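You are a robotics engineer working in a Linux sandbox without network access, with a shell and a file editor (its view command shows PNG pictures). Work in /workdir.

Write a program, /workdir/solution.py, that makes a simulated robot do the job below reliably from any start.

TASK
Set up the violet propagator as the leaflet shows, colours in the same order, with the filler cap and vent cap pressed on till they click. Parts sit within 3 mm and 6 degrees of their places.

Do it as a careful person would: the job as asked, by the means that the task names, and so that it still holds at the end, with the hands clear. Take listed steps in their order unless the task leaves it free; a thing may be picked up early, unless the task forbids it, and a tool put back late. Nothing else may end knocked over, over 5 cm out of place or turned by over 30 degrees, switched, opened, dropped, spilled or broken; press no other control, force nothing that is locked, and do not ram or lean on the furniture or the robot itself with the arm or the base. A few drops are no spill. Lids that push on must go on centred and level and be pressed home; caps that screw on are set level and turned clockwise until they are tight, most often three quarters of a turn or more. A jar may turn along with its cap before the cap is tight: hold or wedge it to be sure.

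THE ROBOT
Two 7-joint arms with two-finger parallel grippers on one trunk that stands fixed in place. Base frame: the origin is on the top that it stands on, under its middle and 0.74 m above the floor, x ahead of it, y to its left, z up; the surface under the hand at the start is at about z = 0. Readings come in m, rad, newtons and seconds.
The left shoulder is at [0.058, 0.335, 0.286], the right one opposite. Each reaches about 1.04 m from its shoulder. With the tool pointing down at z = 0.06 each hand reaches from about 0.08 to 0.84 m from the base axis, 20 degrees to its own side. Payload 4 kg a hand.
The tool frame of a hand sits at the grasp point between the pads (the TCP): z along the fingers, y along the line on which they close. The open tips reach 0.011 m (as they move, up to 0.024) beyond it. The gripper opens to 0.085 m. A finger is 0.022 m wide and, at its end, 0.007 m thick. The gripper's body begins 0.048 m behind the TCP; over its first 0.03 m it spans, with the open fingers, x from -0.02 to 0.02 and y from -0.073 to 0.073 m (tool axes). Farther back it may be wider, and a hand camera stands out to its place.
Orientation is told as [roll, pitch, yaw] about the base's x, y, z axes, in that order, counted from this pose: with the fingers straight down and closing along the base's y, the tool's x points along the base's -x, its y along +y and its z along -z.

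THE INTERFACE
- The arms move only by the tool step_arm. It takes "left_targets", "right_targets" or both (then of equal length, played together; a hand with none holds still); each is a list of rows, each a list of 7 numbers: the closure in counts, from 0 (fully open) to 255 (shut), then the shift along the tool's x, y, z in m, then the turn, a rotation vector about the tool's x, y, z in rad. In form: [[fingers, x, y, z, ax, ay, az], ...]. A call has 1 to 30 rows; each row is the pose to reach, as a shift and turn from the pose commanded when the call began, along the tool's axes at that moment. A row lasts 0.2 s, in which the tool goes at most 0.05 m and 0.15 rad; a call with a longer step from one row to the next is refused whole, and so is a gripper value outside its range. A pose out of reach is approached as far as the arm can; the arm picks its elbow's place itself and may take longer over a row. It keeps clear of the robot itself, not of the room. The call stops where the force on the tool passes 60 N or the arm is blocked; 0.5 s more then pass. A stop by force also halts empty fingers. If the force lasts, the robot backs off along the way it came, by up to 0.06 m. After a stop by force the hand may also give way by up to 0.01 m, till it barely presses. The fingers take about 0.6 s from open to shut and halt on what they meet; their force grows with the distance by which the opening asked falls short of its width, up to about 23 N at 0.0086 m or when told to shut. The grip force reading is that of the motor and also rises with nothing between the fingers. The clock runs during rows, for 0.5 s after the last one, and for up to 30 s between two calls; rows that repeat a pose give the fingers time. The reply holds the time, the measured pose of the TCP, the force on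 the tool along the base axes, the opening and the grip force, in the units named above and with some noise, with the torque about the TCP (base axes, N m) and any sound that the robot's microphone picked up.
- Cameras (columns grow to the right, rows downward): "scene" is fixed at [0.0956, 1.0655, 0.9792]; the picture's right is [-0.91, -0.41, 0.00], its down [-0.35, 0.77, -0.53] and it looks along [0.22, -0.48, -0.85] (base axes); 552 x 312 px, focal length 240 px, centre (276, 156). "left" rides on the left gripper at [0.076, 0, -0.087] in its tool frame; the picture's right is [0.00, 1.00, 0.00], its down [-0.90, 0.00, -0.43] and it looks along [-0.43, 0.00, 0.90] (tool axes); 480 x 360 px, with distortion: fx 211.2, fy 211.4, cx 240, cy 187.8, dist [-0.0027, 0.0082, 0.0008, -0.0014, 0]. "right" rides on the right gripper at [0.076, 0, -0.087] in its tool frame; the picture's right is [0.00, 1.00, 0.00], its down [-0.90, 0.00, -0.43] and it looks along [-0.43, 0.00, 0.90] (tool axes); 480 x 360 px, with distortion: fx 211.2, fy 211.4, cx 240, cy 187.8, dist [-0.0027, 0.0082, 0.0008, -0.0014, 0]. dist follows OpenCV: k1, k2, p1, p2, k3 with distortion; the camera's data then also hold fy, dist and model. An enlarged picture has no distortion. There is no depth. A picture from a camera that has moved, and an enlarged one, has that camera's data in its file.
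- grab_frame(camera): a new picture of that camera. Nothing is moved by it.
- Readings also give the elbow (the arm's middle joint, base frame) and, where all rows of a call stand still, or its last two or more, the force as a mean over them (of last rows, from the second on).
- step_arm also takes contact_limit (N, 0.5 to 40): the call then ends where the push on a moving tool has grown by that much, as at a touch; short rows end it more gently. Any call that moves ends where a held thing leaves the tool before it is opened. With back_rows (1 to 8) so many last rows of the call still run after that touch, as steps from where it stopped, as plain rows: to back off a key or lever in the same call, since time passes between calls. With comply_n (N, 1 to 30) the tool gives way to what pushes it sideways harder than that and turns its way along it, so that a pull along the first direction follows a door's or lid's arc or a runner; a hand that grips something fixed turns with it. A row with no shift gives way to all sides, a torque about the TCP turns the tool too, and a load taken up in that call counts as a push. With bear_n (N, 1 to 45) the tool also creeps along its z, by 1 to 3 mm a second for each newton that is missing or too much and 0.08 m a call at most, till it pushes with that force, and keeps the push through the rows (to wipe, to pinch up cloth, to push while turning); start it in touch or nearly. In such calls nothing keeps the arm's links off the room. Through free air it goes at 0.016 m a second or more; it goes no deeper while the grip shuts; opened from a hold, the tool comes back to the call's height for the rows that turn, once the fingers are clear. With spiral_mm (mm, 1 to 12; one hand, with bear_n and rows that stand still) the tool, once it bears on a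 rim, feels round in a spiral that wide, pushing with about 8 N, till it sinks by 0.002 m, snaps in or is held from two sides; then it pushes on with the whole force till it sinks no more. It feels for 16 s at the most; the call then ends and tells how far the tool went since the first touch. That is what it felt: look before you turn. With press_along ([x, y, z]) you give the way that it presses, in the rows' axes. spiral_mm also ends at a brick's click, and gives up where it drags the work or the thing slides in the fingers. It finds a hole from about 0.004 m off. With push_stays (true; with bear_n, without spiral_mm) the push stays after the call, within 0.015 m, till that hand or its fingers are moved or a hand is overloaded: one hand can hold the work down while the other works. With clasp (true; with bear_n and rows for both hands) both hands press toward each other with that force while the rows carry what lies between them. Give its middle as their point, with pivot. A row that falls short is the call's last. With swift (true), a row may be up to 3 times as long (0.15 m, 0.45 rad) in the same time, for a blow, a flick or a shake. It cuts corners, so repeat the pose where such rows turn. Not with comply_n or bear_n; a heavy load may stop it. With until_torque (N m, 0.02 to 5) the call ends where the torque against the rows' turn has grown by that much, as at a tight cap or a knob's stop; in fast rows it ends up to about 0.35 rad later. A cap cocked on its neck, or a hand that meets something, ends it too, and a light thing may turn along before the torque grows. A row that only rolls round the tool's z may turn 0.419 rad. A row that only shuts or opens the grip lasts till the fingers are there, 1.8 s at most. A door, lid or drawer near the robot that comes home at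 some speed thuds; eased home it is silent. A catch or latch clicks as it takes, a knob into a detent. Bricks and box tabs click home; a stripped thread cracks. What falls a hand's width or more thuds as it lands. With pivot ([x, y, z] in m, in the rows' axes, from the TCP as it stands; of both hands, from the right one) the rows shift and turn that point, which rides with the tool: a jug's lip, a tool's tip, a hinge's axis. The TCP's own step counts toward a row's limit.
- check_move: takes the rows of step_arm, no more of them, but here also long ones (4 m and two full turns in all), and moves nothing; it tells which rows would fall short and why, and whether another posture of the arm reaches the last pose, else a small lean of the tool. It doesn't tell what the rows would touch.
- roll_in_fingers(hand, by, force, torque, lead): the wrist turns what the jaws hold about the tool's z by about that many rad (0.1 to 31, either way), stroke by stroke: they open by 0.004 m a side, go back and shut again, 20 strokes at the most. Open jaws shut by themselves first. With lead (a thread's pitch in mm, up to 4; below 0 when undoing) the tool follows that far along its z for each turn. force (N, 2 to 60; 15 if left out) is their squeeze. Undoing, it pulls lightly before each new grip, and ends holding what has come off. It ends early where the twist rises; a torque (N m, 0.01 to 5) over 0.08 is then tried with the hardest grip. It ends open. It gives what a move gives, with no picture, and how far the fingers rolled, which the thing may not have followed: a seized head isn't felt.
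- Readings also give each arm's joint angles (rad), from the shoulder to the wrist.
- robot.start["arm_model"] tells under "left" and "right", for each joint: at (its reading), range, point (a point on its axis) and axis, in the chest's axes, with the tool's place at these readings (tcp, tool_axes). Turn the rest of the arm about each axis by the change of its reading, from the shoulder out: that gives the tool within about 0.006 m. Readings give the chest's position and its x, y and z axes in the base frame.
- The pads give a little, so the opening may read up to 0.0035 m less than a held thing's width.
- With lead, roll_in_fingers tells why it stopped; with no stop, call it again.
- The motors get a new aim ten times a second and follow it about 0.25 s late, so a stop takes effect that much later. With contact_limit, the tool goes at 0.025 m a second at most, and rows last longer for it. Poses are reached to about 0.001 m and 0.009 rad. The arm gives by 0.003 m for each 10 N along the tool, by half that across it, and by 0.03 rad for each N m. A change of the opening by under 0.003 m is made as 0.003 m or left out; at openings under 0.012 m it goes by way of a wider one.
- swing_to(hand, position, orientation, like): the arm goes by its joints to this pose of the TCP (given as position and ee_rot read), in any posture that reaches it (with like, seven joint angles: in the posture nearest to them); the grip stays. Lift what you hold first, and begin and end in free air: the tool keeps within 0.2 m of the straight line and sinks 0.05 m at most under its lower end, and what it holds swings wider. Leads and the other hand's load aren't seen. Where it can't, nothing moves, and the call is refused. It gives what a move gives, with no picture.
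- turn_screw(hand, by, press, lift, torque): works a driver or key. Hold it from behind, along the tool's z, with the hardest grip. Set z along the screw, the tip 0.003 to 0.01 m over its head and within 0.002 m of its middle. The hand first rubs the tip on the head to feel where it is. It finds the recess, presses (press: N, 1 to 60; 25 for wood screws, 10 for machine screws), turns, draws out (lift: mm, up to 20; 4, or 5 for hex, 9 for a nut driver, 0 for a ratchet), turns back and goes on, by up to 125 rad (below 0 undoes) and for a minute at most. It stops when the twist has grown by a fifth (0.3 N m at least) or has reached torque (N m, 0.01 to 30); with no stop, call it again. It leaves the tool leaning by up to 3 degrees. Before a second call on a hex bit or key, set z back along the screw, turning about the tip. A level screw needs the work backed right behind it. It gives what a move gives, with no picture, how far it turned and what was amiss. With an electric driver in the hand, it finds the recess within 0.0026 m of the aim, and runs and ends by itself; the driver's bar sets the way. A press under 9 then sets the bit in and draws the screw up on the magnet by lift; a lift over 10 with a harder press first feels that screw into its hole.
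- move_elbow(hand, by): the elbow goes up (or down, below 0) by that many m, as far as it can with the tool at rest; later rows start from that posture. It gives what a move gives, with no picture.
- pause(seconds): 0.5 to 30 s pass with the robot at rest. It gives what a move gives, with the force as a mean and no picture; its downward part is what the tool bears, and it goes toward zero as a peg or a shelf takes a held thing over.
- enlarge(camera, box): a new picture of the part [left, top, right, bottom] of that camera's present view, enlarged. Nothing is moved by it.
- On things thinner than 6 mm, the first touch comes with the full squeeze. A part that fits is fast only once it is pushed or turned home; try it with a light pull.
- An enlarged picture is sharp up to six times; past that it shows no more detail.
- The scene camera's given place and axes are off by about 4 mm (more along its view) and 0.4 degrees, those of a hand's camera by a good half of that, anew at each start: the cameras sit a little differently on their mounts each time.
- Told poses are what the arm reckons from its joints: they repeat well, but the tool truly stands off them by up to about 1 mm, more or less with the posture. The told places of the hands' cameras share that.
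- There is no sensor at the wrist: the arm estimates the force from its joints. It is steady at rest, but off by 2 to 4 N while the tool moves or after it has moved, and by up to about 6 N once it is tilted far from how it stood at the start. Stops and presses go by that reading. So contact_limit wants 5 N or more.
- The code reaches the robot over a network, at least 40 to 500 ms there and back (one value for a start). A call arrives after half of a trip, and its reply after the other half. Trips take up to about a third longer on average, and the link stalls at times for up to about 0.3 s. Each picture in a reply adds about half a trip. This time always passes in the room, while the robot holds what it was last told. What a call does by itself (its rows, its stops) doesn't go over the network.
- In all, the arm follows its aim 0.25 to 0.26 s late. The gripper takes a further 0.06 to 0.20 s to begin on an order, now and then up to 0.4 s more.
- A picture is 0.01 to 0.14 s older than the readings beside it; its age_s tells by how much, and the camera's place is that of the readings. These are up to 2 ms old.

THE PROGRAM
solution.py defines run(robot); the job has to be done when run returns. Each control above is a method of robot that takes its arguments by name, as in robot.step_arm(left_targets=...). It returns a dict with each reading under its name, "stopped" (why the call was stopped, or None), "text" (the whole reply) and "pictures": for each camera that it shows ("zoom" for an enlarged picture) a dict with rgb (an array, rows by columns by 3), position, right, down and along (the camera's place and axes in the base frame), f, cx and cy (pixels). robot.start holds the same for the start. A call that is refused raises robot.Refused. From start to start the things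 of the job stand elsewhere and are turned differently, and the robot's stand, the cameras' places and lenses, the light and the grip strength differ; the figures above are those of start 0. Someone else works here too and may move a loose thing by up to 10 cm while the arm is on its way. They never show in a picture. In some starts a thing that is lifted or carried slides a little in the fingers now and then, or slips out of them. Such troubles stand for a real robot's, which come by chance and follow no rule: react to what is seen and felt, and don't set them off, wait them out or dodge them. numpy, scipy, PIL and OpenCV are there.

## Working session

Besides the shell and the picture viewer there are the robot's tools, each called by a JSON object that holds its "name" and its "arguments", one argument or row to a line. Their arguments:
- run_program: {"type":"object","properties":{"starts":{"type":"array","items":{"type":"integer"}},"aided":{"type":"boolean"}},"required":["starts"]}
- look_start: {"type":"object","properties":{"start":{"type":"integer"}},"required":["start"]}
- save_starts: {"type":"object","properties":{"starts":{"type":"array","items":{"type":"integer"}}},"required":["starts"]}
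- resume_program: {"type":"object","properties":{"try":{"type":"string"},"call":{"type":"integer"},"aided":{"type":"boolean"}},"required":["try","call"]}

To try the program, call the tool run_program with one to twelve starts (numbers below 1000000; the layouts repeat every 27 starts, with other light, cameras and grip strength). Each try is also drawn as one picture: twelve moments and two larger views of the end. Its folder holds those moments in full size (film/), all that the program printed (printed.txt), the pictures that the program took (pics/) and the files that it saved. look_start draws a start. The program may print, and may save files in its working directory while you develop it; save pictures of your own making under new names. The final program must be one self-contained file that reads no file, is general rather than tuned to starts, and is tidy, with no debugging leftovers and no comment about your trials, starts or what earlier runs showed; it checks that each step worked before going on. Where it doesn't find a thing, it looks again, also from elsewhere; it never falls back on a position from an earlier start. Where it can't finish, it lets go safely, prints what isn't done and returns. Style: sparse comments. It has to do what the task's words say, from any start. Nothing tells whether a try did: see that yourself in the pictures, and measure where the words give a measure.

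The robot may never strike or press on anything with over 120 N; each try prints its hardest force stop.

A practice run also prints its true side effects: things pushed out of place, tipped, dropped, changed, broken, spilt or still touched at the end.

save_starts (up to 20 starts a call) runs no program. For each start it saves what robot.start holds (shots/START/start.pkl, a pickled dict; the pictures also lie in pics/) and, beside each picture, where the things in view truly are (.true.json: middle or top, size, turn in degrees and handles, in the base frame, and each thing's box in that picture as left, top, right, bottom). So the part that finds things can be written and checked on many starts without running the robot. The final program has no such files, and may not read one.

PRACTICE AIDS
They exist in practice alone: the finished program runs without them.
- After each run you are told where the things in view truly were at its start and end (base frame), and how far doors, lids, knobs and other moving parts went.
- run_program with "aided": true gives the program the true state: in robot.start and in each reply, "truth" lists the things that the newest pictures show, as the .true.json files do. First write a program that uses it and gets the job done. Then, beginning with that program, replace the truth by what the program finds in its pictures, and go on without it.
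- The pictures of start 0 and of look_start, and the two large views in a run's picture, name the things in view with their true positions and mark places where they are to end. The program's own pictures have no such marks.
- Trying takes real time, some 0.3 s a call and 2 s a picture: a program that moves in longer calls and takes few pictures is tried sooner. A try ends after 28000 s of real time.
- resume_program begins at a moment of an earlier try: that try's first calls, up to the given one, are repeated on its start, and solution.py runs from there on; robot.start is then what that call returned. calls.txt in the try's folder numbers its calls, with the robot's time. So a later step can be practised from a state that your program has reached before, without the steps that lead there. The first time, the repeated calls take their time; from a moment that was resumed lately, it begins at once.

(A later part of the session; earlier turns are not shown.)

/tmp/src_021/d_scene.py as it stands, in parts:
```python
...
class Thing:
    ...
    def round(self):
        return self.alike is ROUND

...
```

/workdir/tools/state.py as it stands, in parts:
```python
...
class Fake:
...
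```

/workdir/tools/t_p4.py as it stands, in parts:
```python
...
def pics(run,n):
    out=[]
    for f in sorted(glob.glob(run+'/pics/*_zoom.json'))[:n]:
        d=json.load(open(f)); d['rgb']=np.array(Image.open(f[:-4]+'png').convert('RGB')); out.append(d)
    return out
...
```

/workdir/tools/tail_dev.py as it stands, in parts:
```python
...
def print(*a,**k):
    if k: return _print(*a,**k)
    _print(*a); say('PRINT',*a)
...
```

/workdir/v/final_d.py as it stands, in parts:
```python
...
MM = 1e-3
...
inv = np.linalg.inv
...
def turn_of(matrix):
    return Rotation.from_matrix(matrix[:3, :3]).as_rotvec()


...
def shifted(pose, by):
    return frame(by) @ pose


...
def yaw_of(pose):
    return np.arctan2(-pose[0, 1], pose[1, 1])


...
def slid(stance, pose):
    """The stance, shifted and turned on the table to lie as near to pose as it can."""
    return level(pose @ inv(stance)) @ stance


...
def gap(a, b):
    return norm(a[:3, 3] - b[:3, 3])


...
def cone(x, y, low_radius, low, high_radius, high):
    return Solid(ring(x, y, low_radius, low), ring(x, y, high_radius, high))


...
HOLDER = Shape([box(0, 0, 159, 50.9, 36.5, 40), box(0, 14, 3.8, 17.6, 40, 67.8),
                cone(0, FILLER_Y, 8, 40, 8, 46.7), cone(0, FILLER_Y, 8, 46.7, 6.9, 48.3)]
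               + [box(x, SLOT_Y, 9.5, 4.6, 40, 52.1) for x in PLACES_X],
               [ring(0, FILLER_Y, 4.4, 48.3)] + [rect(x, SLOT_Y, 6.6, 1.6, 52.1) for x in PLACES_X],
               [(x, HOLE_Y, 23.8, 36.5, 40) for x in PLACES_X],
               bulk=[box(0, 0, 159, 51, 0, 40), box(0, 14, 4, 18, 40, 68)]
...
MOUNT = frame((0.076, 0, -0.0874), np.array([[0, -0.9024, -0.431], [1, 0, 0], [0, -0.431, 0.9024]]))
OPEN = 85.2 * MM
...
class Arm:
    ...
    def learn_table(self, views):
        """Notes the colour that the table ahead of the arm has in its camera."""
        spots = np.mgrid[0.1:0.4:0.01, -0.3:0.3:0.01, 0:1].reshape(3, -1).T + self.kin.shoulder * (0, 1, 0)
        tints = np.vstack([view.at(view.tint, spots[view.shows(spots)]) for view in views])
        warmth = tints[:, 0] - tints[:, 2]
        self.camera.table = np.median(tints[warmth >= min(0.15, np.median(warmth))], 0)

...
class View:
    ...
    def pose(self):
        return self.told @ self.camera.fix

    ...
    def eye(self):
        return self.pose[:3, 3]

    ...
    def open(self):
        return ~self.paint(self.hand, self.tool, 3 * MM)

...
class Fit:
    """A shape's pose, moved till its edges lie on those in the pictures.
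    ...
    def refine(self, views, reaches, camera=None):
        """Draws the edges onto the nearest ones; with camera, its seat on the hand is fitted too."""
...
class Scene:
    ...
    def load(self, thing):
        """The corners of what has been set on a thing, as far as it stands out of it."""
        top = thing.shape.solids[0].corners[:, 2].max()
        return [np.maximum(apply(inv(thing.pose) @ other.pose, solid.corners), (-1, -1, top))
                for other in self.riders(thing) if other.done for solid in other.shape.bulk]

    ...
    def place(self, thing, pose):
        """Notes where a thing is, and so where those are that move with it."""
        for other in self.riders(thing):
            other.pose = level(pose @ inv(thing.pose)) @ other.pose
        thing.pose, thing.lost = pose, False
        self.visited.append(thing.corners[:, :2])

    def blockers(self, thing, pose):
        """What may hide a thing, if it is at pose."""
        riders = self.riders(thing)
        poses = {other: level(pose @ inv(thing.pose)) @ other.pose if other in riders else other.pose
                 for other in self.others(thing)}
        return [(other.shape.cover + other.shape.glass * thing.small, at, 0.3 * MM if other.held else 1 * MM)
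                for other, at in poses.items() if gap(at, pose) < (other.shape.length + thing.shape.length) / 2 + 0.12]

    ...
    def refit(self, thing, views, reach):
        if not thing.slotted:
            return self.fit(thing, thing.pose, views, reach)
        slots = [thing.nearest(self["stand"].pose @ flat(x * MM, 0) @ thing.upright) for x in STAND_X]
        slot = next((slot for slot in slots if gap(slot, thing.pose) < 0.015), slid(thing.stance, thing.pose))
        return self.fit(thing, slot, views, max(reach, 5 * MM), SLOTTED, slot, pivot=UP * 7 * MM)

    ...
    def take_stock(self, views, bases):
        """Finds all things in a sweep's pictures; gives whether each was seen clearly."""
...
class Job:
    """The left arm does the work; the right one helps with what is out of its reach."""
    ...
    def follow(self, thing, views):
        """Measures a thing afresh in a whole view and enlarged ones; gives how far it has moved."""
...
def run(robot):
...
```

```bash
cd /workdir; cat src/d_scene.py; cat runs/043_start198/printed.txt | head -60
```

```text
# ---------------------------------------------------------------- the things on the table

# How far a fitted pose may stray: along x, y and z, then about them.
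STANDING = (20 * MM, 20 * MM, 0.3 * MM, 0.003, 0.003, 0.2)
TUMBLED = (20 * MM, 20 * MM, 10 * MM, 0.3, 0.3, 0.3)
UNSURE = (0, 0, 2 * MM, 0.005, 0.005, 0)
SLOTTED = (1 * MM, 1.2 * MM, 0.3 * MM, 0.1, 0.02, 0.04)
SEATED = (2 * MM, 2 * MM, 2 * MM, 0.05, 0.05, 0.05)
KNOWN = (1 * MM, 1 * MM, 0.3 * MM, 0.001, 0.001, 0.001)
GRIPPED = (1 * MM, 0.3 * MM, 1 * MM, 0.007, 0.027, 0.013)
PINCHED = (0.4 * MM, 0.2 * MM, 0.5 * MM, 0.004, 0.006, 0.004)
HINGED = (0.4 * MM, 0.3 * MM, 0.4 * MM, 0.01, 0.05, 0.01)

QUARTER = np.pi / 2
ROUND, HALF_TURN, ACROSS = np.arange(24) * np.pi / 12, (0, np.pi), (QUARTER, -QUARTER)
PITCHES = np.arange(-7, 8) * 0.15
WORKPLACE = np.array([0.3, 0.35, 0])
SIDEWAYS, OVER, FACE_UP = (0, QUARTER, 0), (0, np.pi, 0), (QUARTER, 0, 0)


@dataclass
class Hold:
    """A way to take a part. Sizes are in mm."""

    pinch: tuple               # the place for the finger tips
    width: float               # between the fingers
    yaws: tuple = (0,)         # turns of the hand
    side: tuple = (0, 0, 0)    # the turn from the part's top to the side that the hand comes from
    deep: float = 0.0          # how far the tips go past the pinch
    give: tuple = GRIPPED
    lean: float = 0.0          # the least that the hand has to lean

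    @property
    def point(self):
        return np.array(self.pinch) * MM

    def fits(self, opening):
        return max(self.width - 5.5, 0.8) < opening / MM < self.width + 2.5

    def grasp(self, yaw, pitch):
        """The tool's pose on the part; a leaning finger has its lowest corner near the pinch."""
        pose = tool((0, 0, 0), 0, pitch)
        tips = 10 * MM * np.array([np.sign(pitch) * (np.cos(2 * pitch) - np.cos(pitch)), 0, abs(np.sin(pitch))])
        pose = shifted(pose, tips - pose[:3, 2] * tip_reach(self.width * MM) - UP * self.deep * MM)
        return frame(self.point, turn(self.side) @ turn(UP * yaw)) @ pose


@dataclass(eq=False)
class Thing:
    """A thing of the kit. Sizes are in mm, in its own frame, or in its support's for seat."""

    name: str
    shape: Shape
    colour: str = None
    alike: tuple = (0,)        # turns that make no difference to it
    holds: tuple = ()
    falls: tuple = ()          # turns after which it lies still on the table
    support: str = None
    seat: tuple = None
    entry: float = 0.0         # the height over its seat at which it is about to touch
    clear: float = 0.0         # the height over its seat at which it passes over the rest
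    play: tuple = (1, 1)       # how far off it may come down, along x and y
    home: float = 8.0          # it is in, if it first bears no higher over its seat
    blind: bool = False        # it hides its seat when it is close to it
    clicks: bool = False

    def __post_init__(self):
        self.small, self.upright = self.shape.length < 0.1, flat(0, 0, 8 * MM * (self.shape is LABEL))
        self.stances = [self.upright] + [self.shape.laid(about) for about in self.falls]
        self.stance = self.upright
        self.pose = self.hold = self.rides = None
        self.held = self.done = self.lost = self.upset = False

    @property
    def middle(self):
        return apply(self.pose, self.shape.middle)

    @property
    def corners(self):
        return apply(self.pose, self.shape.corners)

    @property
    def slotted(self):
        return self.shape is LABEL and tilt_of(self.stance) < 0.3

    @property
    def handle(self):
        """Points round the piece of it that the fingers take."""
        pinch, near = self.holds[0].point, NECK.corners if self.shape is DOME else self.shape.corners
        return apply(self.pose, pinch + 1.2 * (near - pinch).clip(-0.06, 0.06))

    @property
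    def overhead(self):
        """How far the hand has to rise from it to be clear."""
        return (self.shape.top(self.pose) - apply(self.pose, self.hold.point))[2] + 0.022

    @cached_property
    def grasps(self):
        """All poses of the tool on it, each with its hold and with how little it is liked."""
        return [(hold, hold.grasp(yaw, pitch), 3 * bool(rank) + 2 * np.cos(yaw) ** 2 * (self.shape is DOME))
                for rank, hold in enumerate(self.holds) for yaw in hold.yaws
                for pitch in PITCHES[abs(PITCHES) >= hold.lean]]

    def turns(self, stance):
        """Whether a turn on the table makes a difference to it in this stance."""
        return self.alike is not ROUND or abs(stance[2, 2]) < 0.9

    def nearest(self, pose):
        """Of the poses that are alike to this one, that which is turned most like its own."""
        return max((pose @ flat(0, 0, 0, angle) for angle in self.alike),
                   key=lambda other: other[:3, 0] @ self.pose[:3, 0])


def kit():
    """The parts in the order in which the leaflet puts them together, the trough first."""
    pot = [Hold((0, 0, 37), 52), Hold((0, 0, 41), 52, HALF_TURN, SIDEWAYS, 8)]
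    label = [Hold((0, 0, 27), 2, give=PINCHED), Hold((0, 0, 34), 26, ACROSS, FACE_UP, 2, HINGED, 0.4)]
    filler = [Hold((0, 0, 7), 23.6), Hold((0, 0, 8), 23.6, HALF_TURN, SIDEWAYS, 6), Hold((0, 0, 11), 23.6, side=OVER)]
    vent = [Hold((0, 0, 3), 38), Hold((0, 0, 6), 38, HALF_TURN, SIDEWAYS, 8), Hold((0, 0, 10), 38, side=OVER)]
    return [
        Thing("trough", TROUGH, "green", HALF_TURN),
        Thing("holder", HOLDER, "grey", holds=[Hold((0, 14, 45), 7.6, ACROSS)],
              support="trough", seat=(0, 0, 4), entry=47, clear=70, home=5),
        *(Thing(f"{colour} pot", POT, colour, ROUND, pot, [(0, 1.34, 0), (0, 2.5, 0)],
                support="holder", seat=(x, HOLE_Y, 6.7), entry=36, clear=55, play=(1.5, 1.5))
          for colour, x in zip(ORDER, PLACES_X)),
        *(Thing(f"{colour} label", LABEL, colour, HALF_TURN, label, [FACE_UP],
                support="holder", seat=(x, SLOT_Y, 40), entry=15, clear=35, play=(1, 0.3))
          for colour, x in zip(ORDER, PLACES_X)),
        Thing("filler cap", FILLER, "red", ROUND, filler, [SIDEWAYS, OVER],
              support="holder", seat=(0, FILLER_Y, 40), entry=10, clear=35, play=(0.5, 0.5), home=5, clicks=True),
        Thing("dome", DOME, None, HALF_TURN, [Hold((0, 0, 78), 34, ROUND[:12])],
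              support="trough", seat=(0, 0, 40), entry=9, clear=70, play=(0.5, 0.5), home=3.5, blind=True),
        Thing("vent cap", VENT, "green", ROUND, vent, [SIDEWAYS, OVER],
              support="dome", seat=(0, 0, 87.3), entry=10, clear=62, play=(0.5, 0.5), home=4.5,
              blind=True, clicks=True)]


def colour_share(fit, views):
    """The share of a shape's visible surface that has its colour; next to none if a like colour outweighs it."""
    hits, back = [], inv(fit.pose)
    like = {"pink": "purple", "purple": "pink"}.get(fit.colour, fit.colour)
    for view in views:
        outline = np.clip(view.project(apply(fit.pose, fit.shape.corners)), 0, view.size - 1)
        pixels = np.stack(np.meshgrid(*np.linspace(outline.min(0), outline.max(0), 32)[1:-1].T), -1).reshape(-1, 2)
        met, points = fit.shape.coloured(apply(back, view.eye), apply(back, view.ground(pixels, 0)))
        points = apply(fit.pose, points[met])
        points = points[view.shows(points, fit.blockers)]
        hits += zip(view.at(view.colours[fit.colour], points), view.at(view.colours[like], points))
    own, other = np.reshape(hits, (-1, 2)).sum(0)
    return own / max(len(hits), 8) * min(1, (own + 1) / (other + 1)) ** 6


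def plainness(fit, views):
    """How evenly a round shape's top is shaded from afar, from 0 to 1."""
    top = apply(fit.pose, np.vstack([ring(0, 0, part * fit.shape.high[0] / MM, fit.shape.high[2] / MM)
                                     for part in (0.2, 0.4, 0.6, 0.8)]))
    spreads = [view.at(view.tint[..., 1], top).std() for view in views
               if view.f < 1000 * norm(top[0] - view.eye) and view.shows(top, fit.blockers).all()]
    return 1 / (1 + (np.median(spreads or [0.1]) / 0.2) ** 4)


def best_covers(shape, score, starts, turning, rising=False):
    """Distinct poses at which the shape covers its colour best, with their scores."""
    swing, kept = 3 / shape.length * turning, []
    found = [climb(score, pose, min(shape.length / 5, 0.03), swing, np.eye(3)[:2 + rising])
             for pose in sorted(starts, key=score, reverse=True)[:8 + 4 * turning]]
    for value, pose in sorted(found, key=lambda entry: -entry[0]):
        if all(gap(pose, other) > 0.01 or turning and norm(turn_of(pose @ inv(other))) > 0.45 for _, other in kept):
            kept.append((value, pose))
    return kept[:3]


def rim_search(views, skip, centre, radius, half_x, half_y):
    """Distinct poses at which a pale outline of this size may lie on the table."""
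    cell = 3 * MM
    count = int(radius / cell)
    axis = np.arange(-count, count + 1) * cell
    grid = np.stack([*np.meshgrid(axis + centre[0], axis + centre[1]), np.full((len(axis),) * 2, 5 * MM)], -1)
    total, weight = np.zeros((2, len(axis), len(axis)), np.float32)
    for view, hidden in zip(views, skip):
        pixels = view.project(grid).astype(np.float32)
        pale = cv2.remap(view.tint[..., 2] - view.tint[..., 0] * 0.8, pixels, None, cv2.INTER_LINEAR)
        pale = cv2.GaussianBlur(pale, (0, 0), 0.8)
        # The rim shows as a pale line or, where the glass shines, as the border of a pale patch.
        around = cv2.erode(pale, np.ones((7, 7)))
        ridge = pale - 0.65 * cv2.dilate(around, np.ones((7, 7))) - 0.35 * around
        shown = cv2.erode(cv2.remap(1 - hidden.astype(np.float32), pixels, None, cv2.INTER_NEAREST), np.ones((5, 5)))
        shown /= norm(grid - view.eye, axis=2) ** 3
        total += np.minimum(ridge, 0.15) * shown
        weight += shown
    ridge = total / (weight + 1e-6)
    ridge -= cv2.blur(ridge, (9, 9)) * (weight > 0)
    a, b, found = round(half_x / cell), round(half_y / cell), []
    for degrees in range(0, 180, 2):
        rotation = cv2.getRotationMatrix2D((count, count), degrees, 1)
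        turned = cv2.warpAffine(ridge, rotation, ridge.shape)
        long = cv2.dilate(cv2.blur(turned, (a, 1)), np.ones((3, 1)))
        short = cv2.dilate(cv2.blur(turned, (1, 2 * b)), np.ones((1, 3)))
        sides = [np.roll(long, (j * b, i * a // 2), (0, 1)) for i in (-1, 1) for j in (-1, 1)]
        sides += [np.roll(short, i * a, 1) for i in (-1, 1)]
        score = sum(np.log(np.maximum(side, 0) + 0.002) for side in sides)
        for _ in range(3):
            _, best, _, where = cv2.minMaxLoc(score)
            cv2.circle(score, where, 12, -99, -1)
            x, y = (cv2.invertAffineTransform(rotation) @ (*where, 1) - count) * cell + centre[:2]
            found.append((best, flat(x, y, 0, np.radians(degrees))))
    kept = []
    for _, pose in sorted(found, key=lambda entry: -entry[0]):
        if all(gap(pose, other) > 0.04 for other in kept):
            kept.append(pose)
    return kept


def raised_points(views):
    """Points above the table that two pictures agree on."""
    sift, features, points = cv2.SIFT_create(contrastThreshold=0.02), [], [np.zeros((0, 3))]
    for view in views:
        grey = cv2.normalize(view.tint.mean(2), None, 0, 255, cv2.NORM_MINMAX, cv2.CV_8U)
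        spots, marks = sift.detectAndCompute(grey, view.open.astype(np.uint8))
        if len(spots) > 2:
            rays = np.c_[(cv2.KeyPoint_convert(spots) - view.centre) / view.f, np.ones(len(spots))]
            features.append((view.eye, (rays / norm(rays, axis=1)[:, None]) @ view.pose[:3, :3].T, marks))
    for (eye_a, rays_a, marks_a), (eye_b, rays_b, marks_b) in itertools.combinations(features, 2):
        pairs = np.array([(m.queryIdx, m.trainIdx) for m, n in cv2.BFMatcher().knnMatch(marks_a, marks_b, 2)
                          if m.distance < 0.8 * n.distance], int).reshape(-1, 2)
        a, b = rays_a[pairs[:, 0]], rays_b[pairs[:, 1]]
        normal = np.cross(a, b)
        sine = norm(normal, axis=1) + 1e-9
        far = np.sum(np.cross(eye_b - eye_a, b) * normal, 1) / sine ** 2
        met = (np.abs(normal @ (eye_b - eye_a)) / sine < 4 * MM) & (sine > 0.12) & (far > 0.1) & (far < 1.0)
        points.append((eye_a + a * far[:, None])[met])
    points = np.vstack(points)
    return points[(points[:, 2] > 0.02) & (points[:, 2] < 0.28)]


def leaflets_among(points):
    """Leaning sheets through the points: the pose of each foot's middle, and its half width."""
    found = []
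    while len(points) > 12:
        best = np.zeros(len(points), bool)
        for yaw in np.radians(np.arange(360)):
            depth = points @ (-np.sin(yaw), np.cos(yaw), -LEAN)
            near = np.abs(depth[:, None] - depth[::1 + len(depth) // 60]) < 7 * MM
            if near.sum(0).max() > best.sum():
                best, best_yaw = near[:, near.sum(0).argmax()], yaw
        along = points @ (np.cos(best_yaw), np.sin(best_yaw), 0)
        window = best & (np.abs(along - along[best, None] - 0.2) < 0.21)
        best = window[window.sum(1).argmax()]
        if best.sum() < 12 or np.ptp(points[best, 2]) < 0.08:
            break
        depth = points @ (-np.sin(best_yaw), np.cos(best_yaw), -LEAN)
        slope, offset = np.polyfit(along[best], depth[best], 1)
        low, high = along[best].min(), along[best].max()
        middle = (low + high) / 2
        pose = flat(0, 0, 0, best_yaw) @ flat(middle, offset + slope * middle, 0, slope)
        found.append((pose, np.clip(0.41 - (high - low) / 2, 0.21, 0.26)))
        points = points[np.abs(apply(inv(pose), points)[:, 0]) > 0.25]
    return found


class Scene:
    def __init__(self):
        self.things = {thing.name: thing for thing in kit() + [Thing("stand", STAND)]}
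        self.leaflets, self.clutter, self.visited, self.places = [], [], [], []

    def __getitem__(self, name):
        return self.things[name]

    def others(self, *left_out):
        return [thing for thing in self.things.values() if thing.pose is not None and thing not in left_out]

    def riders(self, thing):
        return [other for other in self.others(thing)
                if thing.pose is not None and thing.rides and other.rides == thing.rides]

    def load(self, thing):
        """The corners of what has been set on a thing, as far as it stands out of it."""
        top = thing.shape.solids[0].corners[:, 2].max()
        return [np.maximum(apply(inv(thing.pose) @ other.pose, solid.corners), (-1, -1, top))
                for other in self.riders(thing) if other.done for solid in other.shape.bulk]

    def seat(self, thing):
        return self[thing.support].pose @ flat(*np.array(thing.seat) * MM)

    def place(self, thing, pose):
        """Notes where a thing is, and so where those are that move with it."""
        for other in self.riders(thing):
            other.pose = level(pose @ inv(thing.pose)) @ other.pose
        thing.pose, thing.lost = pose, False
        self.visited.append(thing.corners[:, :2])

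    def blockers(self, thing, pose):
        """What may hide a thing, if it is at pose."""
        riders = self.riders(thing)
        poses = {other: level(pose @ inv(thing.pose)) @ other.pose if other in riders else other.pose
                 for other in self.others(thing)}
        return [(other.shape.cover + other.shape.glass * thing.small, at, 0.3 * MM if other.held else 1 * MM)
                for other, at in poses.items() if gap(at, pose) < (other.shape.length + thing.shape.length) / 2 + 0.12]

    def fit(self, thing, pose, views, reach, give=STANDING, rest=None, shape=None, **options):
        rest = slid(thing.stance, pose) if rest is None else rest
        give = give if views[0].camera.fitted else np.maximum(give, UNSURE)
        fit = Fit(shape or thing.shape, thing.colour, pose, give, self.blockers(thing, pose), rest, **options)
        fit.settle(views, reach)
        dome = self["dome"]
        if thing.colour and not (thing.shape is TROUGH and (dome.held or dome.done)):
            fit.share = colour_share(fit, views)
        fit.score = fit.support ** 3 * fit.share ** 0.5
        return fit

    def refit(self, thing, views, reach):
        if not thing.slotted:
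            return self.fit(thing, thing.pose, views, reach)
        slots = [thing.nearest(self["stand"].pose @ flat(x * MM, 0) @ thing.upright) for x in STAND_X]
        slot = next((slot for slot in slots if gap(slot, thing.pose) < 0.015), slid(thing.stance, thing.pose))
        return self.fit(thing, slot, views, max(reach, 5 * MM), SLOTTED, slot, pivot=UP * 7 * MM)

    def measure(self, thing, views):
        """The best fit of a thing at its place, or near it if it may have been moved."""
        fit, starts = self.refit(thing, views, 5 * MM), []
        if fit.score < 0.7 and not thing.small:
            starts += [thing.pose @ flat(x * MM, y * MM)
                       for x, y in ((12, 0), (-12, 0), (24, 0), (-24, 0), (0, 12), (0, -12))]
        if fit.score < (0.7 if starts else 0.25) and thing.shape is not STAND:
            starts += [other.pose for other in self.search(thing, views[:1], thing.middle, 0.15)]
        others = [self.fit(thing, pose, views, 5 * MM) for pose in starts]
        better = [other for other in others if other.score > 1.15 * fit.score and other.hits > fit.hits]
        return max([fit] + better, key=lambda fit: fit.score)

    def taken(self, view, thing):
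        """The pixels that the hand, a leaflet or another thing like this one accounts for."""
        mask = ~view.open
        for pose, half in self.leaflets:
            mask |= view.paint([sheet(half)], pose)
        for other in self.others(thing, *self.riders(thing)):
            if (other.held or thing.colour in (other.colour, None)
                    or other.shape is POT and thing.colour in ("green", "grey")):
                mask |= view.paint(other.shape.cover + other.shape.solids, other.pose, 3 * MM)
        return mask

    @staticmethod
    def guesses(thing, stance, views, skip, centre, radius):
        """Poses in a stance that put the thing on a patch of its colour."""
        shape, guesses = thing.shape, []
        heights = apply(stance, shape.corners)[:, 2]
        for view, hidden in zip(views, skip):
            own, light = view.colours[thing.colour] & ~hidden, (view.tint - view.camera.table).mean(2)
            patches = [own & (light < limit) for limit in ((9, -0.15, -0.5) if thing.colour == "grey" else (9,))]
            patches += [view.colours["green"] & ~hidden] * (shape is POT)
            for middle, yaw, length in itertools.chain(*(
                    blobs(view, patch, heights.min() + (0.1 if shape is HOLDER else 0.75) * np.ptp(heights))
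                    for patch in patches)):
                pose = flat(*middle, 0, yaw) @ frame((0, 0, stance[2, 3]), stance[:3, :3])
                pose[:2, 3] += middle - apply(pose, shape.middle)[:2]
                if (0.25 < length / shape.length < 2.4 and norm(middle - centre[:2]) < radius + shape.length / 2
                        and all(gap(pose, other) > 8 * MM for other in guesses)):
                    guesses.append(pose)
        turns = ROUND[::4] if abs(stance[2, 2]) < 0.9 else {HOLDER: HALF_TURN, LABEL: ROUND[:12:4]}.get(shape, (0,))
        return [frame(middle) @ flat(0, 0, 0, angle) @ frame(-middle) @ pose
                for pose in guesses for middle in [apply(pose, shape.middle)] for angle in turns]

    def glass_guesses(self, thing, views, skip, centre, radius, tumbled):
        """Poses of the dome, on the table or askew on the trough, rated by how near the other parts they lie."""
        outlines = rim_search(views, skip, centre, radius + 0.18, 162 * MM, 54 * MM)[:int(2 + 15 * radius)]
        poses = [self.fit(thing, pose, views, 12 * MM).pose for pose in outlines]
        if tumbled and thing.pose is not None:
            poses.append(slid(flat(0, 0, (thing.seat[2] + thing.entry / 2) * MM), thing.pose))
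        places = [centre[:2]] + self.places + [other.middle[:2] for other in self.others(thing)]
        return [(0.3 / (1 + (cdist([pose[:2, 3]], places).min() / 0.45) ** 4), pose) for pose in poses]

    def plausibility(self, thing, fit):
        """Small if a tumbled part would hang in the air, stick in the table or lie where a strange thing stands."""
        points, bottom = apply(fit.pose, thing.shape.skin[::10]), apply(fit.pose, thing.shape.corners)[:, 2].min()
        air = min([bottom] + [solid.distance(apply(inv(other.pose), points)).min()
                              for other in self.others(thing) for solid in other.shape.bulk])
        strange = any(norm(spot - fit.middle[:2]) < 0.02 for spot in self.clutter)
        return (1 - 0.9 * strange) / (1 + (max(air, -2 * bottom, 0) / 0.01) ** 2)

    def search(self, thing, views, centre, radius, tumbled=False):
        """Fits of a thing within radius of centre, the likeliest first.

        If it may have tumbled, it is also tried lying down and resting on other things.
        """
        shape, skip, fits = thing.shape, [self.taken(view, thing) for view in views], []
        for stance in thing.stances if tumbled else [thing.stance]:
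            if shape is DOME:
                found = self.glass_guesses(thing, views, skip, centre, radius, tumbled)
            else:
                starts = [pose for floor in ((0, 0.04, 0.11) if tumbled else (0,))
                          for pose in self.guesses(thing, shifted(stance, UP * floor), views, skip, centre, radius)]
                cover = partial(overlap, shape, thing.colour, views, skip, load=self.load(thing))
                found = best_covers(shape, cover, starts, thing.turns(stance), tumbled)
                if thing.rides and thing.pose is not None and not tumbled:
                    found.append((cover(thing.pose), thing.pose))
            for score, pose in found:
                free = tumbled and self.fit(thing, pose, views, 8 * MM, TUMBLED, pose)
                pose = slid(stance, free.pose if tumbled else pose)
                fit = self.fit(thing, pose, views, 6 * MM, rest=pose)
                if tumbled and free.score > 1.3 * fit.score:
                    fit, free.rest = free, free.pose
                fit.score *= score * (plainness(fit, views) if shape is VENT and stance is thing.upright else 1)
                fit.score *= self.plausibility(thing, fit) if tumbled else 1
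                fits.append(fit)
        return sorted(fits, key=lambda fit: -fit.score)

    def search_labels(self, views, centre, radius):
        """Finds the labels as the row in which their stand holds them."""
        skip, starts = [], []
        for view in views:
            skip.append(~view.open)
            for pot in self.others():
                if pot.shape is POT:
                    skip[-1] |= view.paint(POT.cover, pot.pose, 3 * MM)
            spots = [(colour, middle) for colour in ORDER
                     for middle, _, length in blobs(view, view.colours[colour] & ~skip[-1], 0.045)
                     if length < 0.05 and norm(middle - centre[:2]) < radius]
            for (colour_a, a), (colour_b, b) in itertools.combinations(spots, 2):
                steps = round(norm(b - a) / 0.04)
                if 1 <= steps <= 3 and colour_a != colour_b:
                    pose = flat(*(a + b) / 2, 8 * MM, np.arctan2(*(b - a)[::-1]))
                    starts += [pose @ flat(0.04 * (k - (3 - steps) / 2), 0) for k in range(4 - steps)]
        best = 0.9
        for _, row in best_covers(ROW, partial(overlap, ROW, "label", views, skip), starts, True):
            places = [row @ flat(x * MM, 0) for x in STAND_X]
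            scores = np.sqrt([[overlap(LABEL, colour, views, skip, place) for place in places] for colour in ORDER])
            match = linear_sum_assignment(scores, maximize=True)
            if scores[match].sum() > best:
                best = scores[match].sum()
                for colour, k in zip(ORDER, match[1]):
                    self[f"{colour} label"].pose, self[f"{colour} label"].rides = places[k], "stand"
                self["stand"].pose, self["stand"].rides = shifted(row, -UP * 8 * MM), "stand"
        return best > 0.9

    def search_clutter(self, views, bases):
        """Coloured things that are no part of the kit, as spots on the table."""
        spots = np.mgrid[-0.3:0.8:0.01, -0.6:1.3:0.01, 0.015:0.02].reshape(3, -1).T
        seen, strange = np.zeros((2, len(spots)))
        for view in views:
            known = ~view.open | view.paint(MAST + bases, np.eye(4))
            for pose, half in self.leaflets:
                known |= view.paint([sheet(half)], pose)
            for thing in self.others():
                known |= view.paint(thing.shape.cover + thing.shape.solids, thing.pose, 6 * MM)
            shown = view.frames(spots)
            shown[shown] = ~view.at(known, spots[shown])
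            seen += shown
            strange[shown] += view.at(view.colours["yellow"] | view.colours["green"], spots[shown])
        self.clutter = list(spots[(strange > 0.5 * seen) & (strange > 1), :2])

    def take_stock(self, views, bases):
        """Finds all things in a sweep's pictures; gives whether each was seen clearly."""
        self.leaflets = leaflets_among(raised_points(views))
        loose = [thing for thing in self.things.values() if thing.shape not in (LABEL, STAND)]
        for thing in self.things.values():
            thing.pose = thing.rides = None
        for thing in loose:
            fits = self.search(thing, views, WORKPLACE, 0.85)
            thing.lost = True
            if fits and fits[0].score > 0.015:
                self.place(thing, fits[0].pose)
        self["trough"].rides = "trough"
        found = self.search_labels(views, WORKPLACE, 0.85)
        self.places = [thing.middle[:2] for thing in self.others(self["dome"])]
        self.search_clutter(views, bases)
        for thing in self.others():
            thing.pose = slid(thing.stance, thing.pose)
        return found and not any(thing.lost for thing in loose)
Trying again: the holder has moved while it was measured.
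Trying again: the holder has moved while it was measured.
Trying again: the holder has moved while it was measured.
Trying again: the holder has moved while it was measured.
Trying again: the holder has moved while it was measured.
Trying again: the holder has moved while it was measured.
Trying again: the holder has moved while it was measured.
Trying again: the labels were not where they seemed to be.
The propagator is set up.
```

```bash
cd /workdir; grep -n "class Camera" -A45 src/c_sight.py; grep -n "class Fit" -A135 src/c_sight.py; cat tools/t_p4.py
```

```text
18:class Camera:
19-    """What has been learnt about a hand's camera: its seat and the table's colour in it."""
20-
21-    def __init__(self):
22-        self.fix, self.fitted, self.table = np.eye(4), False, None
23-
24-
25-class View:
26-    def __init__(self, picture, camera, width):
27-        rgb = np.asarray(picture["rgb"], np.float32)
28-        self.camera, self.size = camera, np.array(rgb.shape[1::-1])
29-        self.f, self.centre = picture["f"], np.array([picture["cx"], picture["cy"]]) - 0.5
30-        self.told = camera_pose(picture)
31-        self.tool = self.told @ inv(MOUNT)
32-        self.hand = hand_solids(round(width / MM))[:9]
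33-        self.tint = np.log(cv2.GaussianBlur(rgb, (0, 0), 0.5 + self.f / 1200) + 3)
34-        self.tone = cv2.GaussianBlur(np.sqrt(rgb + 4), (0, 0), 1.0)
35-
36-    @property
37-    def pose(self):
38-        return self.told @ self.camera.fix
39-
40-    @property
41-    def eye(self):
42-        return self.pose[:3, 3]
43-
44-    @cached_property
45-    def open(self):
46-        return ~self.paint(self.hand, self.tool, 3 * MM)
47-
48-    @cached_property
49-    def colours(self):
50-        tint = self.tint - self.camera.table
51-        red, blue = tint[..., 0] - tint[..., 1], tint[..., 2] - tint[..., 1]
52-        nearest = np.argmin([(red - r) ** 2 + (blue - b) ** 2 for _, r, b in PALETTE], 0)
53-        names = np.array([entry[0] for entry in PALETTE])
54-        masks = {name: (names == name)[nearest] for name in names}
55-        rosy, pale = masks["pink"] | masks["purple"], blue < 0.72 + 0.25 * tint[..., 0]
56-        masks["pink"], masks["purple"] = rosy & pale, rosy & ~pale
57-        masks["label"] = np.any([masks[name] for name in ORDER], 0)
58-        masks["soil"] = masks["green"] | masks["grey"]
59-        return masks
60-
61-    def project(self, points):
62-        pose = self.pose
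63-        local = (points - pose[:3, 3]) @ pose[:3, :3]
174:class Fit:
175-    """A shape's pose, moved till its edges lie on those in the pictures.
176-
177-    give tells how far its pivot may stray from rest, along and about the axes of a level frame.
178-    """
179-
180-    def __init__(self, shape, colour, pose, give, blockers, rest, axes=None, pivot=None):
181-        self.shape, self.colour, self.pose, self.blockers, self.rest = shape, colour, pose, blockers, rest
182-        self.pivot = shape.middle if pivot is None else pivot
183-        axes = np.kron(np.eye(2), level(rest if axes is None else axes)[:3, :3])
184-        self.firmness = axes / np.array(give, float) ** 2 @ axes.T
185-        self.hits, self.support, self.share, self.score = 0, 0.0, 1.0, 0.0
186-
187-    @property
188-    def middle(self):
189-        return apply(self.pose, self.shape.middle)
190-
191-    def strayed(self):
192-        return np.r_[apply(self.pose, self.pivot) - apply(self.rest, self.pivot), turn_of(self.pose @ inv(self.rest))]
193-
194-    def move(self, step):
195-        pivot = frame(apply(self.pose, self.pivot))
196-        self.pose = pivot @ twist(step) @ inv(pivot) @ self.pose
197-
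198-    def edges(self, views, reach):
199-        return [edges for edges in (Edges(self, view, reach) for view in views) if edges.count >= 6]
200-
201-    def weights(self, slopes):
202-        """Edges that run in a rare direction count for more."""
203-        weights = np.sum(slopes @ inv(slopes.T @ slopes / MM ** 2 + self.firmness) * slopes, 1) ** 0.7
204-        return weights / weights.sum()
205-
206-    def explore(self, views, reach):
207-        """Tries many moves of up to reach at once, and makes the best."""
208-        found, dice = self.edges(views, 1.5 * reach), np.random.default_rng(0)
209-        if not found:
210-            return
211-        firmness = self.firmness + np.diag(np.repeat([1.6 / reach, 0.8 * self.shape.length / reach], 3) ** 2)
212-        root = np.linalg.cholesky(inv(firmness))
213-        weights = self.weights(np.vstack([edges.by_shape for edges in found]))
214-        best = -np.linalg.solve(firmness, self.firmness @ self.strayed())[None]
215-        for spread in (1, 0.4, 0.2, 0.1, 0.05):
216-            moves = np.vstack([best, best[np.arange(1500) % len(best)] + spread * dice.normal(size=(1500, 6)) @ root.T])
217-            off = moves + self.strayed()
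218-            merit = np.hstack([edges.merits(moves, 0.25 * MM + 0.12 * spread * reach) for edges in found]) @ weights
219-            order = np.argsort(0.01 * np.sum(off @ self.firmness * off, 1) - merit)
220-            best = moves[order[:int(60 * spread) + 5]]
221-        self.move(best[0])
222-
223-    def refine(self, views, reaches, camera=None):
224-        """Draws the edges onto the nearest ones; with camera, its seat on the hand is fitted too."""
225-        seat = np.repeat([3 * MM, 0.006], 3) if camera else np.full(6, 1e-9)
226-        firmness = block_diag(self.firmness, np.diag(1 / seat ** 2))
227-        for reach in reaches:
228-            rows = [(*edges.nearest(), edges.blur, np.full(edges.count, min(1, 60 / edges.count)),
229-                     np.c_[edges.by_shape, edges.by_camera]) for edges in self.edges(views, reach)]
230-            if not rows:
231-                return
232-            misfit, weight, blur, share, slope = map(np.concatenate, zip(*rows))
233-            off = np.r_[self.strayed(), np.r_[camera.fix[:3, 3], turn_of(camera.fix)] if camera else np.zeros(6)]
234-            step, scale = np.zeros(12), np.maximum(reach / 2.5, 1.5 * blur)
235-            for _ in range(8):
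236-                trust = weight * share / (1 + ((misfit - slope @ step) / scale) ** 2) ** 2 / blur ** 2
237-                step = np.linalg.solve(slope.T @ (slope * trust[:, None]) + firmness,
238-                                       slope.T @ (trust * misfit) - firmness @ off)
239-            met = (np.abs(misfit - slope @ step) < 2.5 * blur) & (weight > 0.2)
240-            self.hits, self.support = met.sum(), met @ self.weights(slope[:, :6]) * min(len(met) / 20, 1)
241-            self.move(step[:6])
242-            if camera:
243-                camera.fix = camera.fix @ twist(step[6:])
244-
245-    def settle(self, views, reach):
246-        self.explore(views, reach)
247-        if reach > 3 * MM:
248-            self.explore(views, 2 * MM)
249-        self.refine(views, (0.9 * MM, 0.6 * MM, 0.6 * MM))
250-
251-
252-def overlap(shape, colour, views, ignored, pose, load=()):
253-    """How well the shape's outline covers its colour, and no more than that, from 0 to 1.
254-
255-    load holds the corners of bodies that stand on the shape and hide it.
256-    """
257-    areas, own, soil = np.zeros((3, 4))
258-    for view, skip in zip(views, ignored):
259-        if not view.frames(apply(pose, shape.corners)).any():
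260-            continue
261-        # Zones: 1 round the shape or on its load, 2 on it, 3 in its wells.
262-        zones = np.zeros(view.size[::-1], np.uint8)
263-        view.fill(zones, apply(pose, shape.corners + 9 * MM * np.sign(shape.corners - shape.middle)), 1)
264-        left, upper, wide, high = cv2.boundingRect(zones)
265-        for solid in shape.solids:
266-            view.fill(zones, apply(pose, solid.corners), 2)
267-        for x, y, radius, _, top in shape.wells / MM:
268-            if apply(inv(pose), view.eye)[2] > top * MM:
269-                view.fill(zones, apply(pose, ring(x, y, radius, top)), 3)
270-        for corners in load:
271-            view.fill(zones, apply(pose, corners), 1)
272-        window = np.s_[upper:upper + high, left:left + wide]
273-        zones = zones[window] * ~skip[window]
274-        areas += np.bincount(zones.ravel(), minlength=4)
275-        own += np.bincount(zones[view.colours[colour][window]], minlength=4)
276-        soil += np.bincount(zones[view.colours["soil"][window]], minlength=4)
277-    planted = 0.1 + 0.9 * min(1, 1.5 * (soil[3] + 10) / (areas[3] + 10)) if shape is POT else 1
278-    return own[2] / (areas[2] + own[1] + own[3] + 10) * (1 - 0.8 * (own[1] / (areas[1] + 1)) ** 2) * planted
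279-
280-
281-def climb(score, pose, stride, swing, ways):
282-    """Shifts pose along the ways, and turns it on the table, while its score grows."""
283-    best = score(pose)
284-    while stride > 1.2 * MM:
285-        tries = [shifted(pose, stride * way) for way in np.vstack([ways, -ways])]
286-        if swing:
287-            tries += [frame(pose[:3, 3], turn(UP * way * stride * swing) @ pose[:3, :3]) for way in (1, -1)]
288-        scores = [score(other) for other in tries]
289-        if max(scores) > best:
290-            best, pose = max(scores), tries[np.argmax(scores)]
291-        else:
292-            stride /= 2
293-    return best, pose
294-
295-
296-def blobs(view, mask, z):
297-    """Patches of a mask as they lie at height z: middle, direction and length."""
298-    mask = (mask & view.open).astype(np.uint8)
299-    count, labels = cv2.connectedComponents(cv2.dilate(mask, np.ones((3, 3), np.uint8)))
300-    labels *= mask
301-    for k in np.flatnonzero(np.bincount(labels.ravel(), minlength=count)[1:] >= 5) + 1:
302-        points = view.ground(np.argwhere(labels == k)[:, ::-1], z)[:, :2]
303-        middle, sides, angle = cv2.minAreaRect(points.astype(np.float32))
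304-        yield np.array(middle), np.radians(angle + 90 * (sides[1] > sides[0])), max(sides)
from state import *
import json
from PIL import Image
def pics(run,n):
    out=[]
    for f in sorted(glob.glob(run+'/pics/*_zoom.json'))[:n]:
        d=json.load(open(f)); d['rgb']=np.array(Image.open(f[:-4]+'png').convert('RGB')); out.append(d)
    return out
if __name__=='__main__':
  for run in sys.argv[1:]:
    s=int(run.split('start')[-1]); job=Job(Fake(pickle.load(open(f'/workdir/shots/{s%27}/start.pkl','rb'))))
    P=[p for p in pics(run,12) if p['position'][2]>.3][:11]; V=[View(p,job.left.camera,OPEN) for p in P]; job.left.learn_table(V)
    ok=job.scene.take_stock(V,[cone(*arm.kin.shoulder[:2] / MM, 55, 0, 55, 340) for arm in job.arms])
    print(s,len(V),ok,[(t.name,(t.pose[:3,3]/MM).round().astype(int).tolist()) for t in job.scene.others() if t.shape not in (LABEL,STAND)])
    print(' clutter',[(c/MM).round().astype(int).tolist() for c in job.scene.clutter if c[1]>.15][:30])
    for t in job.scene.others():
        if t.shape is LABEL: print('  ',t.name,(t.pose[:3,3]/MM).round(),end='')
    print()
```

```bash
cd /workdir/tools; nproc; cat > t_p8.py <<'P'
from t_p4 import *
import copy
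def go(run):
    s=int(run.split('start')[-1]); job=Job(Fake(pickle.load(open(f'/workdir/shots/{s%27}/start.pkl','rb'))))
    A=pics(run,19); n=next(i for i,p in enumerate(A) if p['f']>1.25*A[0]['f'] and i>11)-1
    P=[p for p in A[:n-1]]
    V=[View(p,job.left.camera,OPEN) for p in P]; job.left.learn_table(V); sc=job.scene
    sc.take_stock(V,[cone(*arm.kin.shoulder[:2] / MM, 55, 0, 55, 340) for arm in job.arms])
    h=sc['holder']; p0=h.pose; out=[]
    for shift in (0,6,12):
        cam=job.left.camera; cam.fix=np.eye(4); cam.fitted=False; h.pose=p0
        W=[View(p,cam,OPEN) for p in A[n:n+6]]
        for w in W[:2]:
            w.told=shifted(w.told,np.array([.6,.8,0])*shift*MM); w.tool=w.told@inv(MOUNT)
        mv=[job.follow(h,W[k:k+2])/MM for k in (0,2,4)]
        fit = Fit(HOLDER, h.colour, h.pose, (0.02, 0.02, 0.2 * MM, 0.001, 0.001, 0.2), sc.blockers(h, h.pose), slid(h.stance, h.pose))
        fit.refine(W, np.geomspace(6 * MM, 0.5 * MM, 8), cam); sc.place(h,fit.pose); cam.fitted=True
        res=[gap(sc.refit(h,W[k:k+2],5*MM).pose,h.pose)/MM for k in (0,2,4)]
        out.append('  shift %2d moved %s sup %.2f resid %s fix %s %s'%(shift,np.round(mv[1:],1),fit.support,np.round(res,1),(cam.fix[:3,3]/MM).round(1),np.degrees(turn_of(cam.fix)).round(2)))
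    print(run,n,'\n'+'\n'.join(out),flush=True)
go(sys.argv[1])
P
time (ls -d ../runs/04[123]_* | xargs -P 4 -n1 timeout 300 python3 t_p8.py 2>&1 | tail -80)
```

```text
2
Still running in the background as job /tmp/bash_jobs.1000/a68c85b82bf2 (pid 12508).
```

```bash
ps aux | grep t_p8 | head; top -bn1 | head -15; cat /tmp/bash_jobs.1000/a68c85b82bf2/stdout
```

```text
agent    12514  0.0  0.0   3528  2412 ?        S    03:45   0:00 xargs -P 4 -n1 timeout 300 python3 t_p8.py
agent    12537  0.0  0.0   7696  3244 ?        S    03:50   0:00 timeout 300 python3 t_p8.py ../runs/042_start184
agent    12538  0.0  0.0   7696  3248 ?        S    03:50   0:00 timeout 300 python3 t_p8.py ../runs/042_start185
agent    12541  0.0  0.0   7696  3200 ?        S    03:50   0:00 timeout 300 python3 t_p8.py ../runs/042_start186
agent    12543  0.0  0.0   7696  3212 ?        S    03:50   0:00 timeout 300 python3 t_p8.py ../runs/042_start187
agent    12575  0.0  0.0   4320  2700 ?        S    03:55   0:00 grep t_p8
top - 03:55:37 up 20:45,  0 users,  load average: 10.65, 8.94, 5.25
Tasks: 93 total, 6 running, 87 sleep, 0 d-sleep, 0 stopped, 0 zombie
%Cpu(s): 95.6 us,  4.4 sy,  0.0 ni,  0.0 id,  0.0 wa,  0.0 hi,  0.0 si,  0.0 st 
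MiB Mem :   3984.7 total,   2516.9 free,   1341.7 used,    367.0 buff/cache     
MiB Swap:      0.0 total,      0.0 free,      0.0 used.   2643.0 avail Mem 

  PID USER      PR  NI    VIRT    RES    SHR S  %CPU  %MEM     TIME+ COMMAND
12540 agent     20   0  766712 301672  63364 R  54.5   7.4   2:19.81 python3.13
12544 agent     20   0  777964 313880  63480 R  54.5   7.7   2:24.51 python3.13
12539 agent     20   0  768408 304916  63240 R  44.6   7.5   2:21.12 python3.13
12542 agent     20   0  791992 328548  63328 R  44.6   8.1   2:23.50 python3.13
  440 root      20   0   34520  17464   5544 R   5.0   0.4   6:44.75 python3.13
 8196 root      20   0       0      0      0 I   5.0   0.0   2:13.39 kdamond.0
    1 root      10 -10   67944  14556   9996 S   0.0   0.4   3:30.43 process_a+
    2 root      20   0       0      0      0 S   0.0   0.0   0:00.02 kthreadd
2
```

```bash
kill -- -$(cat /tmp/bash_jobs.1000/a68c85b82bf2/pid); pkill -f t_p8; cd /workdir/tools; cat > t_p8.py <<'P'
from t_p4 import *
run='../runs/043_start198'; job=Job(Fake(pickle.load(open(f'/workdir/shots/9/start.pkl','rb'))))
A=pics(run,60); V=[View(p,job.left.camera,OPEN) for p in A[:11]]; job.left.learn_table(V); sc=job.scene
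for n,p in pickle.load(open('/tmp/p198.pkl','rb')).items(): sc[n].pose=p
h=sc['holder']; p0=h.pose
n=next(i for i,p in enumerate(A) if p['f']>1.25*A[0]['f'] and i>11)-1
print(n,[(i,np.round(A[i]['position'],2).tolist()) for i in range(n,len(A),2)][:22],flush=True)
n=int(sys.argv[1])
for shift in (0,5,12):
    cam=job.left.camera; cam.fix=np.eye(4); cam.fitted=False; h.pose=p0
    W=[View(p,cam,OPEN) for p in A[n:n+6]]
    for w in W[:2]:
        w.told=shifted(w.told,np.array([.6,.8,0])*shift*MM); w.tool=w.told@inv(MOUNT)
    mv=[job.follow(h,W[k:k+2])/MM for k in (0,2,4)]
    fit = Fit(HOLDER, h.colour, h.pose, (0.02, 0.02, 0.2 * MM, 0.001, 0.001, 0.2), sc.blockers(h, h.pose), slid(h.stance, h.pose))
    fit.refine(W, np.geomspace(6 * MM, 0.5 * MM, 8), cam); sc.place(h,fit.pose); cam.fitted=True
    R=[sc.refit(h,W[k:k+2],5*MM) for k in (0,2,4)]
    print('  shift %2d moved %s sup %.2f resid %s %s fix %s %s'%(shift,np.round(mv[1:],1),fit.support,np.round([gap(r.pose,h.pose)/MM for r in R],1),np.round([r.support for r in R],2),(cam.fix[:3,3]/MM).round(1),np.degrees(turn_of(cam.fix)).round(2)),flush=True)
P
time OMP_NUM_THREADS=1 OPENBLAS_NUM_THREADS=1 timeout 90 python3 t_p8.py 12
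```

```text
12 [(12, [0.19, 0.94, 0.27]), (14, [0.06, 0.92, 0.23]), (16, [0.07, 0.92, 0.23]), (18, [0.2, 0.99, 0.26]), (20, [0.19, 0.99, 0.26]), (22, [0.06, 0.92, 0.23]), (24, [0.32, 0.92, 0.23]), (26, [0.31, 0.93, 0.23]), (28, [0.19, 0.99, 0.26]), (30, [0.06, 0.92, 0.23]), (32, [0.07, 0.92, 0.23]), (34, [0.2, 0.99, 0.26]), (36, [0.19, 0.99, 0.26]), (38, [0.06, 0.92, 0.23]), (40, [0.32, 0.92, 0.23]), (42, [0.31, 0.93, 0.23]), (44, [0.19, 0.99, 0.26]), (46, [0.06, 0.92, 0.23]), (48, [0.07, 0.92, 0.23]), (50, [0.2, 0.99, 0.26]), (52, [0.31, 0.92, 0.23]), (54, [0.5, 0.65, 0.28])]
  shift  0 moved [8.5 0.3] sup 0.60 resid [8.4 0.1 0.1] [0.79 0.77 0.8 ] fix [ 1.   2.3 -3.3] [ 0.   -0.29 -0.46]
  shift  5 moved [8.  0.3] sup 0.55 resid [8.  0.  0.1] [0.82 0.77 0.8 ] fix [-0.4  1.1 -4. ] [-0.02 -0.1  -0.51]
real	1m30.015s
user	1m27.388s
sys	0m6.593s
```

```bash
cd /workdir/tools; cat > t_p8.py <<'P'
from t_p4 import *
import time
run='../runs/043_start198'; job=Job(Fake(pickle.load(open(f'/workdir/shots/9/start.pkl','rb'))))
A=pics(run,54); V=[View(p,job.left.camera,OPEN) for p in A[:11]]; job.left.learn_table(V); sc=job.scene
for n,p in pickle.load(open('/tmp/p198.pkl','rb')).items(): sc[n].pose=p
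h=sc['holder']; p0=h.pose
ks=eval(sys.argv[1]); t=time.time()
cam=job.left.camera
W=[View(p,cam,OPEN) for k in ks for p in A[k:k+2]]; poses=[]
for k in (0,2,4):
    f=sc.refit(h,W[k:k+2],9*MM); h.pose=f.pose; poses.append(f.pose); print(ks,(f.pose[:3,3]/MM).round(1),'%.1f %.2f'%(np.degrees(yaw_of(f.pose)),f.support),round(time.time()-t),flush=True)
for mode in ('old','mean'):
    cam.fix=np.eye(4); cam.fitted=False; h.pose=poses[-1]
    if mode=='mean': h.pose=shifted(h.pose,np.mean([p[:3,3] for p in poses],0)-h.pose[:3,3])
    fit = Fit(HOLDER, h.colour, h.pose, (0.02, 0.02, 0.2 * MM, 0.001, 0.001, 0.2), sc.blockers(h, h.pose), slid(h.stance, h.pose))
    fit.refine(W, np.geomspace(6 * MM, 0.5 * MM, 8) if mode=='old' else np.geomspace(7 * MM, 0.5 * MM, 10), cam); sc.place(h,fit.pose); cam.fitted=True
    print(ks,mode,'sup %.2f at %s fix %s %s'%(fit.support,(fit.pose[:3,3]/MM).round(1),(cam.fix[:3,3]/MM).round(1),np.degrees(turn_of(cam.fix)).round(2)),round(time.time()-t),flush=True)
P
export OMP_NUM_THREADS=1 OPENBLAS_NUM_THREADS=1
(timeout 70 python3 t_p8.py "(48,50,52)" > /tmp/a1 2>&1; timeout 50 python3 t_p8.py "(12,24,14)" >> /tmp/a1 2>&1) & (timeout 70 python3 t_p8.py "(20,22,24)" >/tmp/a2 2>&1; timeout 50 python3 t_p8.py "(12,14,16)" >> /tmp/a2 2>&1) ; wait; cat /tmp/a1 /tmp/a2; grep -i holder ../runs/043_start198/*.txt | head -5 | cut -c1-300
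```

```text
(48, 50, 52) [196.6 921.2  -3.9] -4.4 0.79 1
(48, 50, 52) [188.8 922.   -4.4] -4.4 0.85 3
(48, 50, 52) [188.  928.4  -3.9] -4.6 0.85 4
(48, 50, 52) old sup 0.82 at [1.923e+02 9.246e+02 1.000e-01] fix [ 3.2 -1.  -5.7] [-0.11  0.11 -0.05] 4
(48, 50, 52) mean sup 0.82 at [1.923e+02 9.246e+02 1.000e-01] fix [ 3.2 -1.  -5.7] [-0.11  0.11 -0.05] 5
(12, 24, 14) [188.5 923.   -5.4] -4.4 0.83 1
(12, 24, 14) [187.7 928.2  -3.7] -4.6 0.83 3
(12, 24, 14) [196.5 921.1  -3.6] -4.5 0.77 4
(12, 24, 14) old sup 0.42 at [ 1.964e+02  9.206e+02 -1.000e-01] fix [ 0.6  2.9 -3.9] [ 0.1  -0.16 -0.28] 4
(12, 24, 14) mean sup 0.80 at [1.921e+02 9.245e+02 1.000e-01] fix [ 3.1 -0.9 -5.8] [-0.07  0.1   0.02] 5
(20, 22, 24) [188.6 921.8  -4.5] -4.4 0.84 2
(20, 22, 24) [196.5 921.2  -3.8] -4.5 0.77 3
(20, 22, 24) [187.7 928.2  -3.7] -4.6 0.83 4
(20, 22, 24) old sup 0.80 at [1.921e+02 9.246e+02 1.000e-01] fix [ 3.5 -0.9 -5.7] [-0.06  0.    0.02] 4
(20, 22, 24) mean sup 0.80 at [1.921e+02 9.246e+02 1.000e-01] fix [ 3.5 -0.9 -5.7] [-0.06  0.    0.02] 5
(12, 14, 16) [188.5 923.   -5.4] -4.4 0.83 1
(12, 14, 16) [196.5 921.1  -3.6] -4.5 0.77 3
(12, 14, 16) [196.6 921.3  -3.8] -4.5 0.80 4
(12, 14, 16) old sup 0.60 at [196.3 920.4  -0. ] fix [ 1.   2.3 -3.3] [ 0.   -0.29 -0.46] 4
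(12, 14, 16) mean sup 0.79 at [192.2 924.6  -0. ] fix [ 3.5 -1.  -5.8] [-0.08  0.13 -0.52] 5
../runs/043_start198/printed.txt:Trying again: the holder has moved while it was measured.
../runs/043_start198/printed.txt:Trying again: the holder has moved while it was measured.
../runs/043_start198/printed.txt:Trying again: the holder has moved while it was measured.
../runs/043_start198/printed.txt:Trying again: the holder has moved while it was measured.
../runs/043_start198/printed.txt:Trying again: the holder has moved while it was measured.
```

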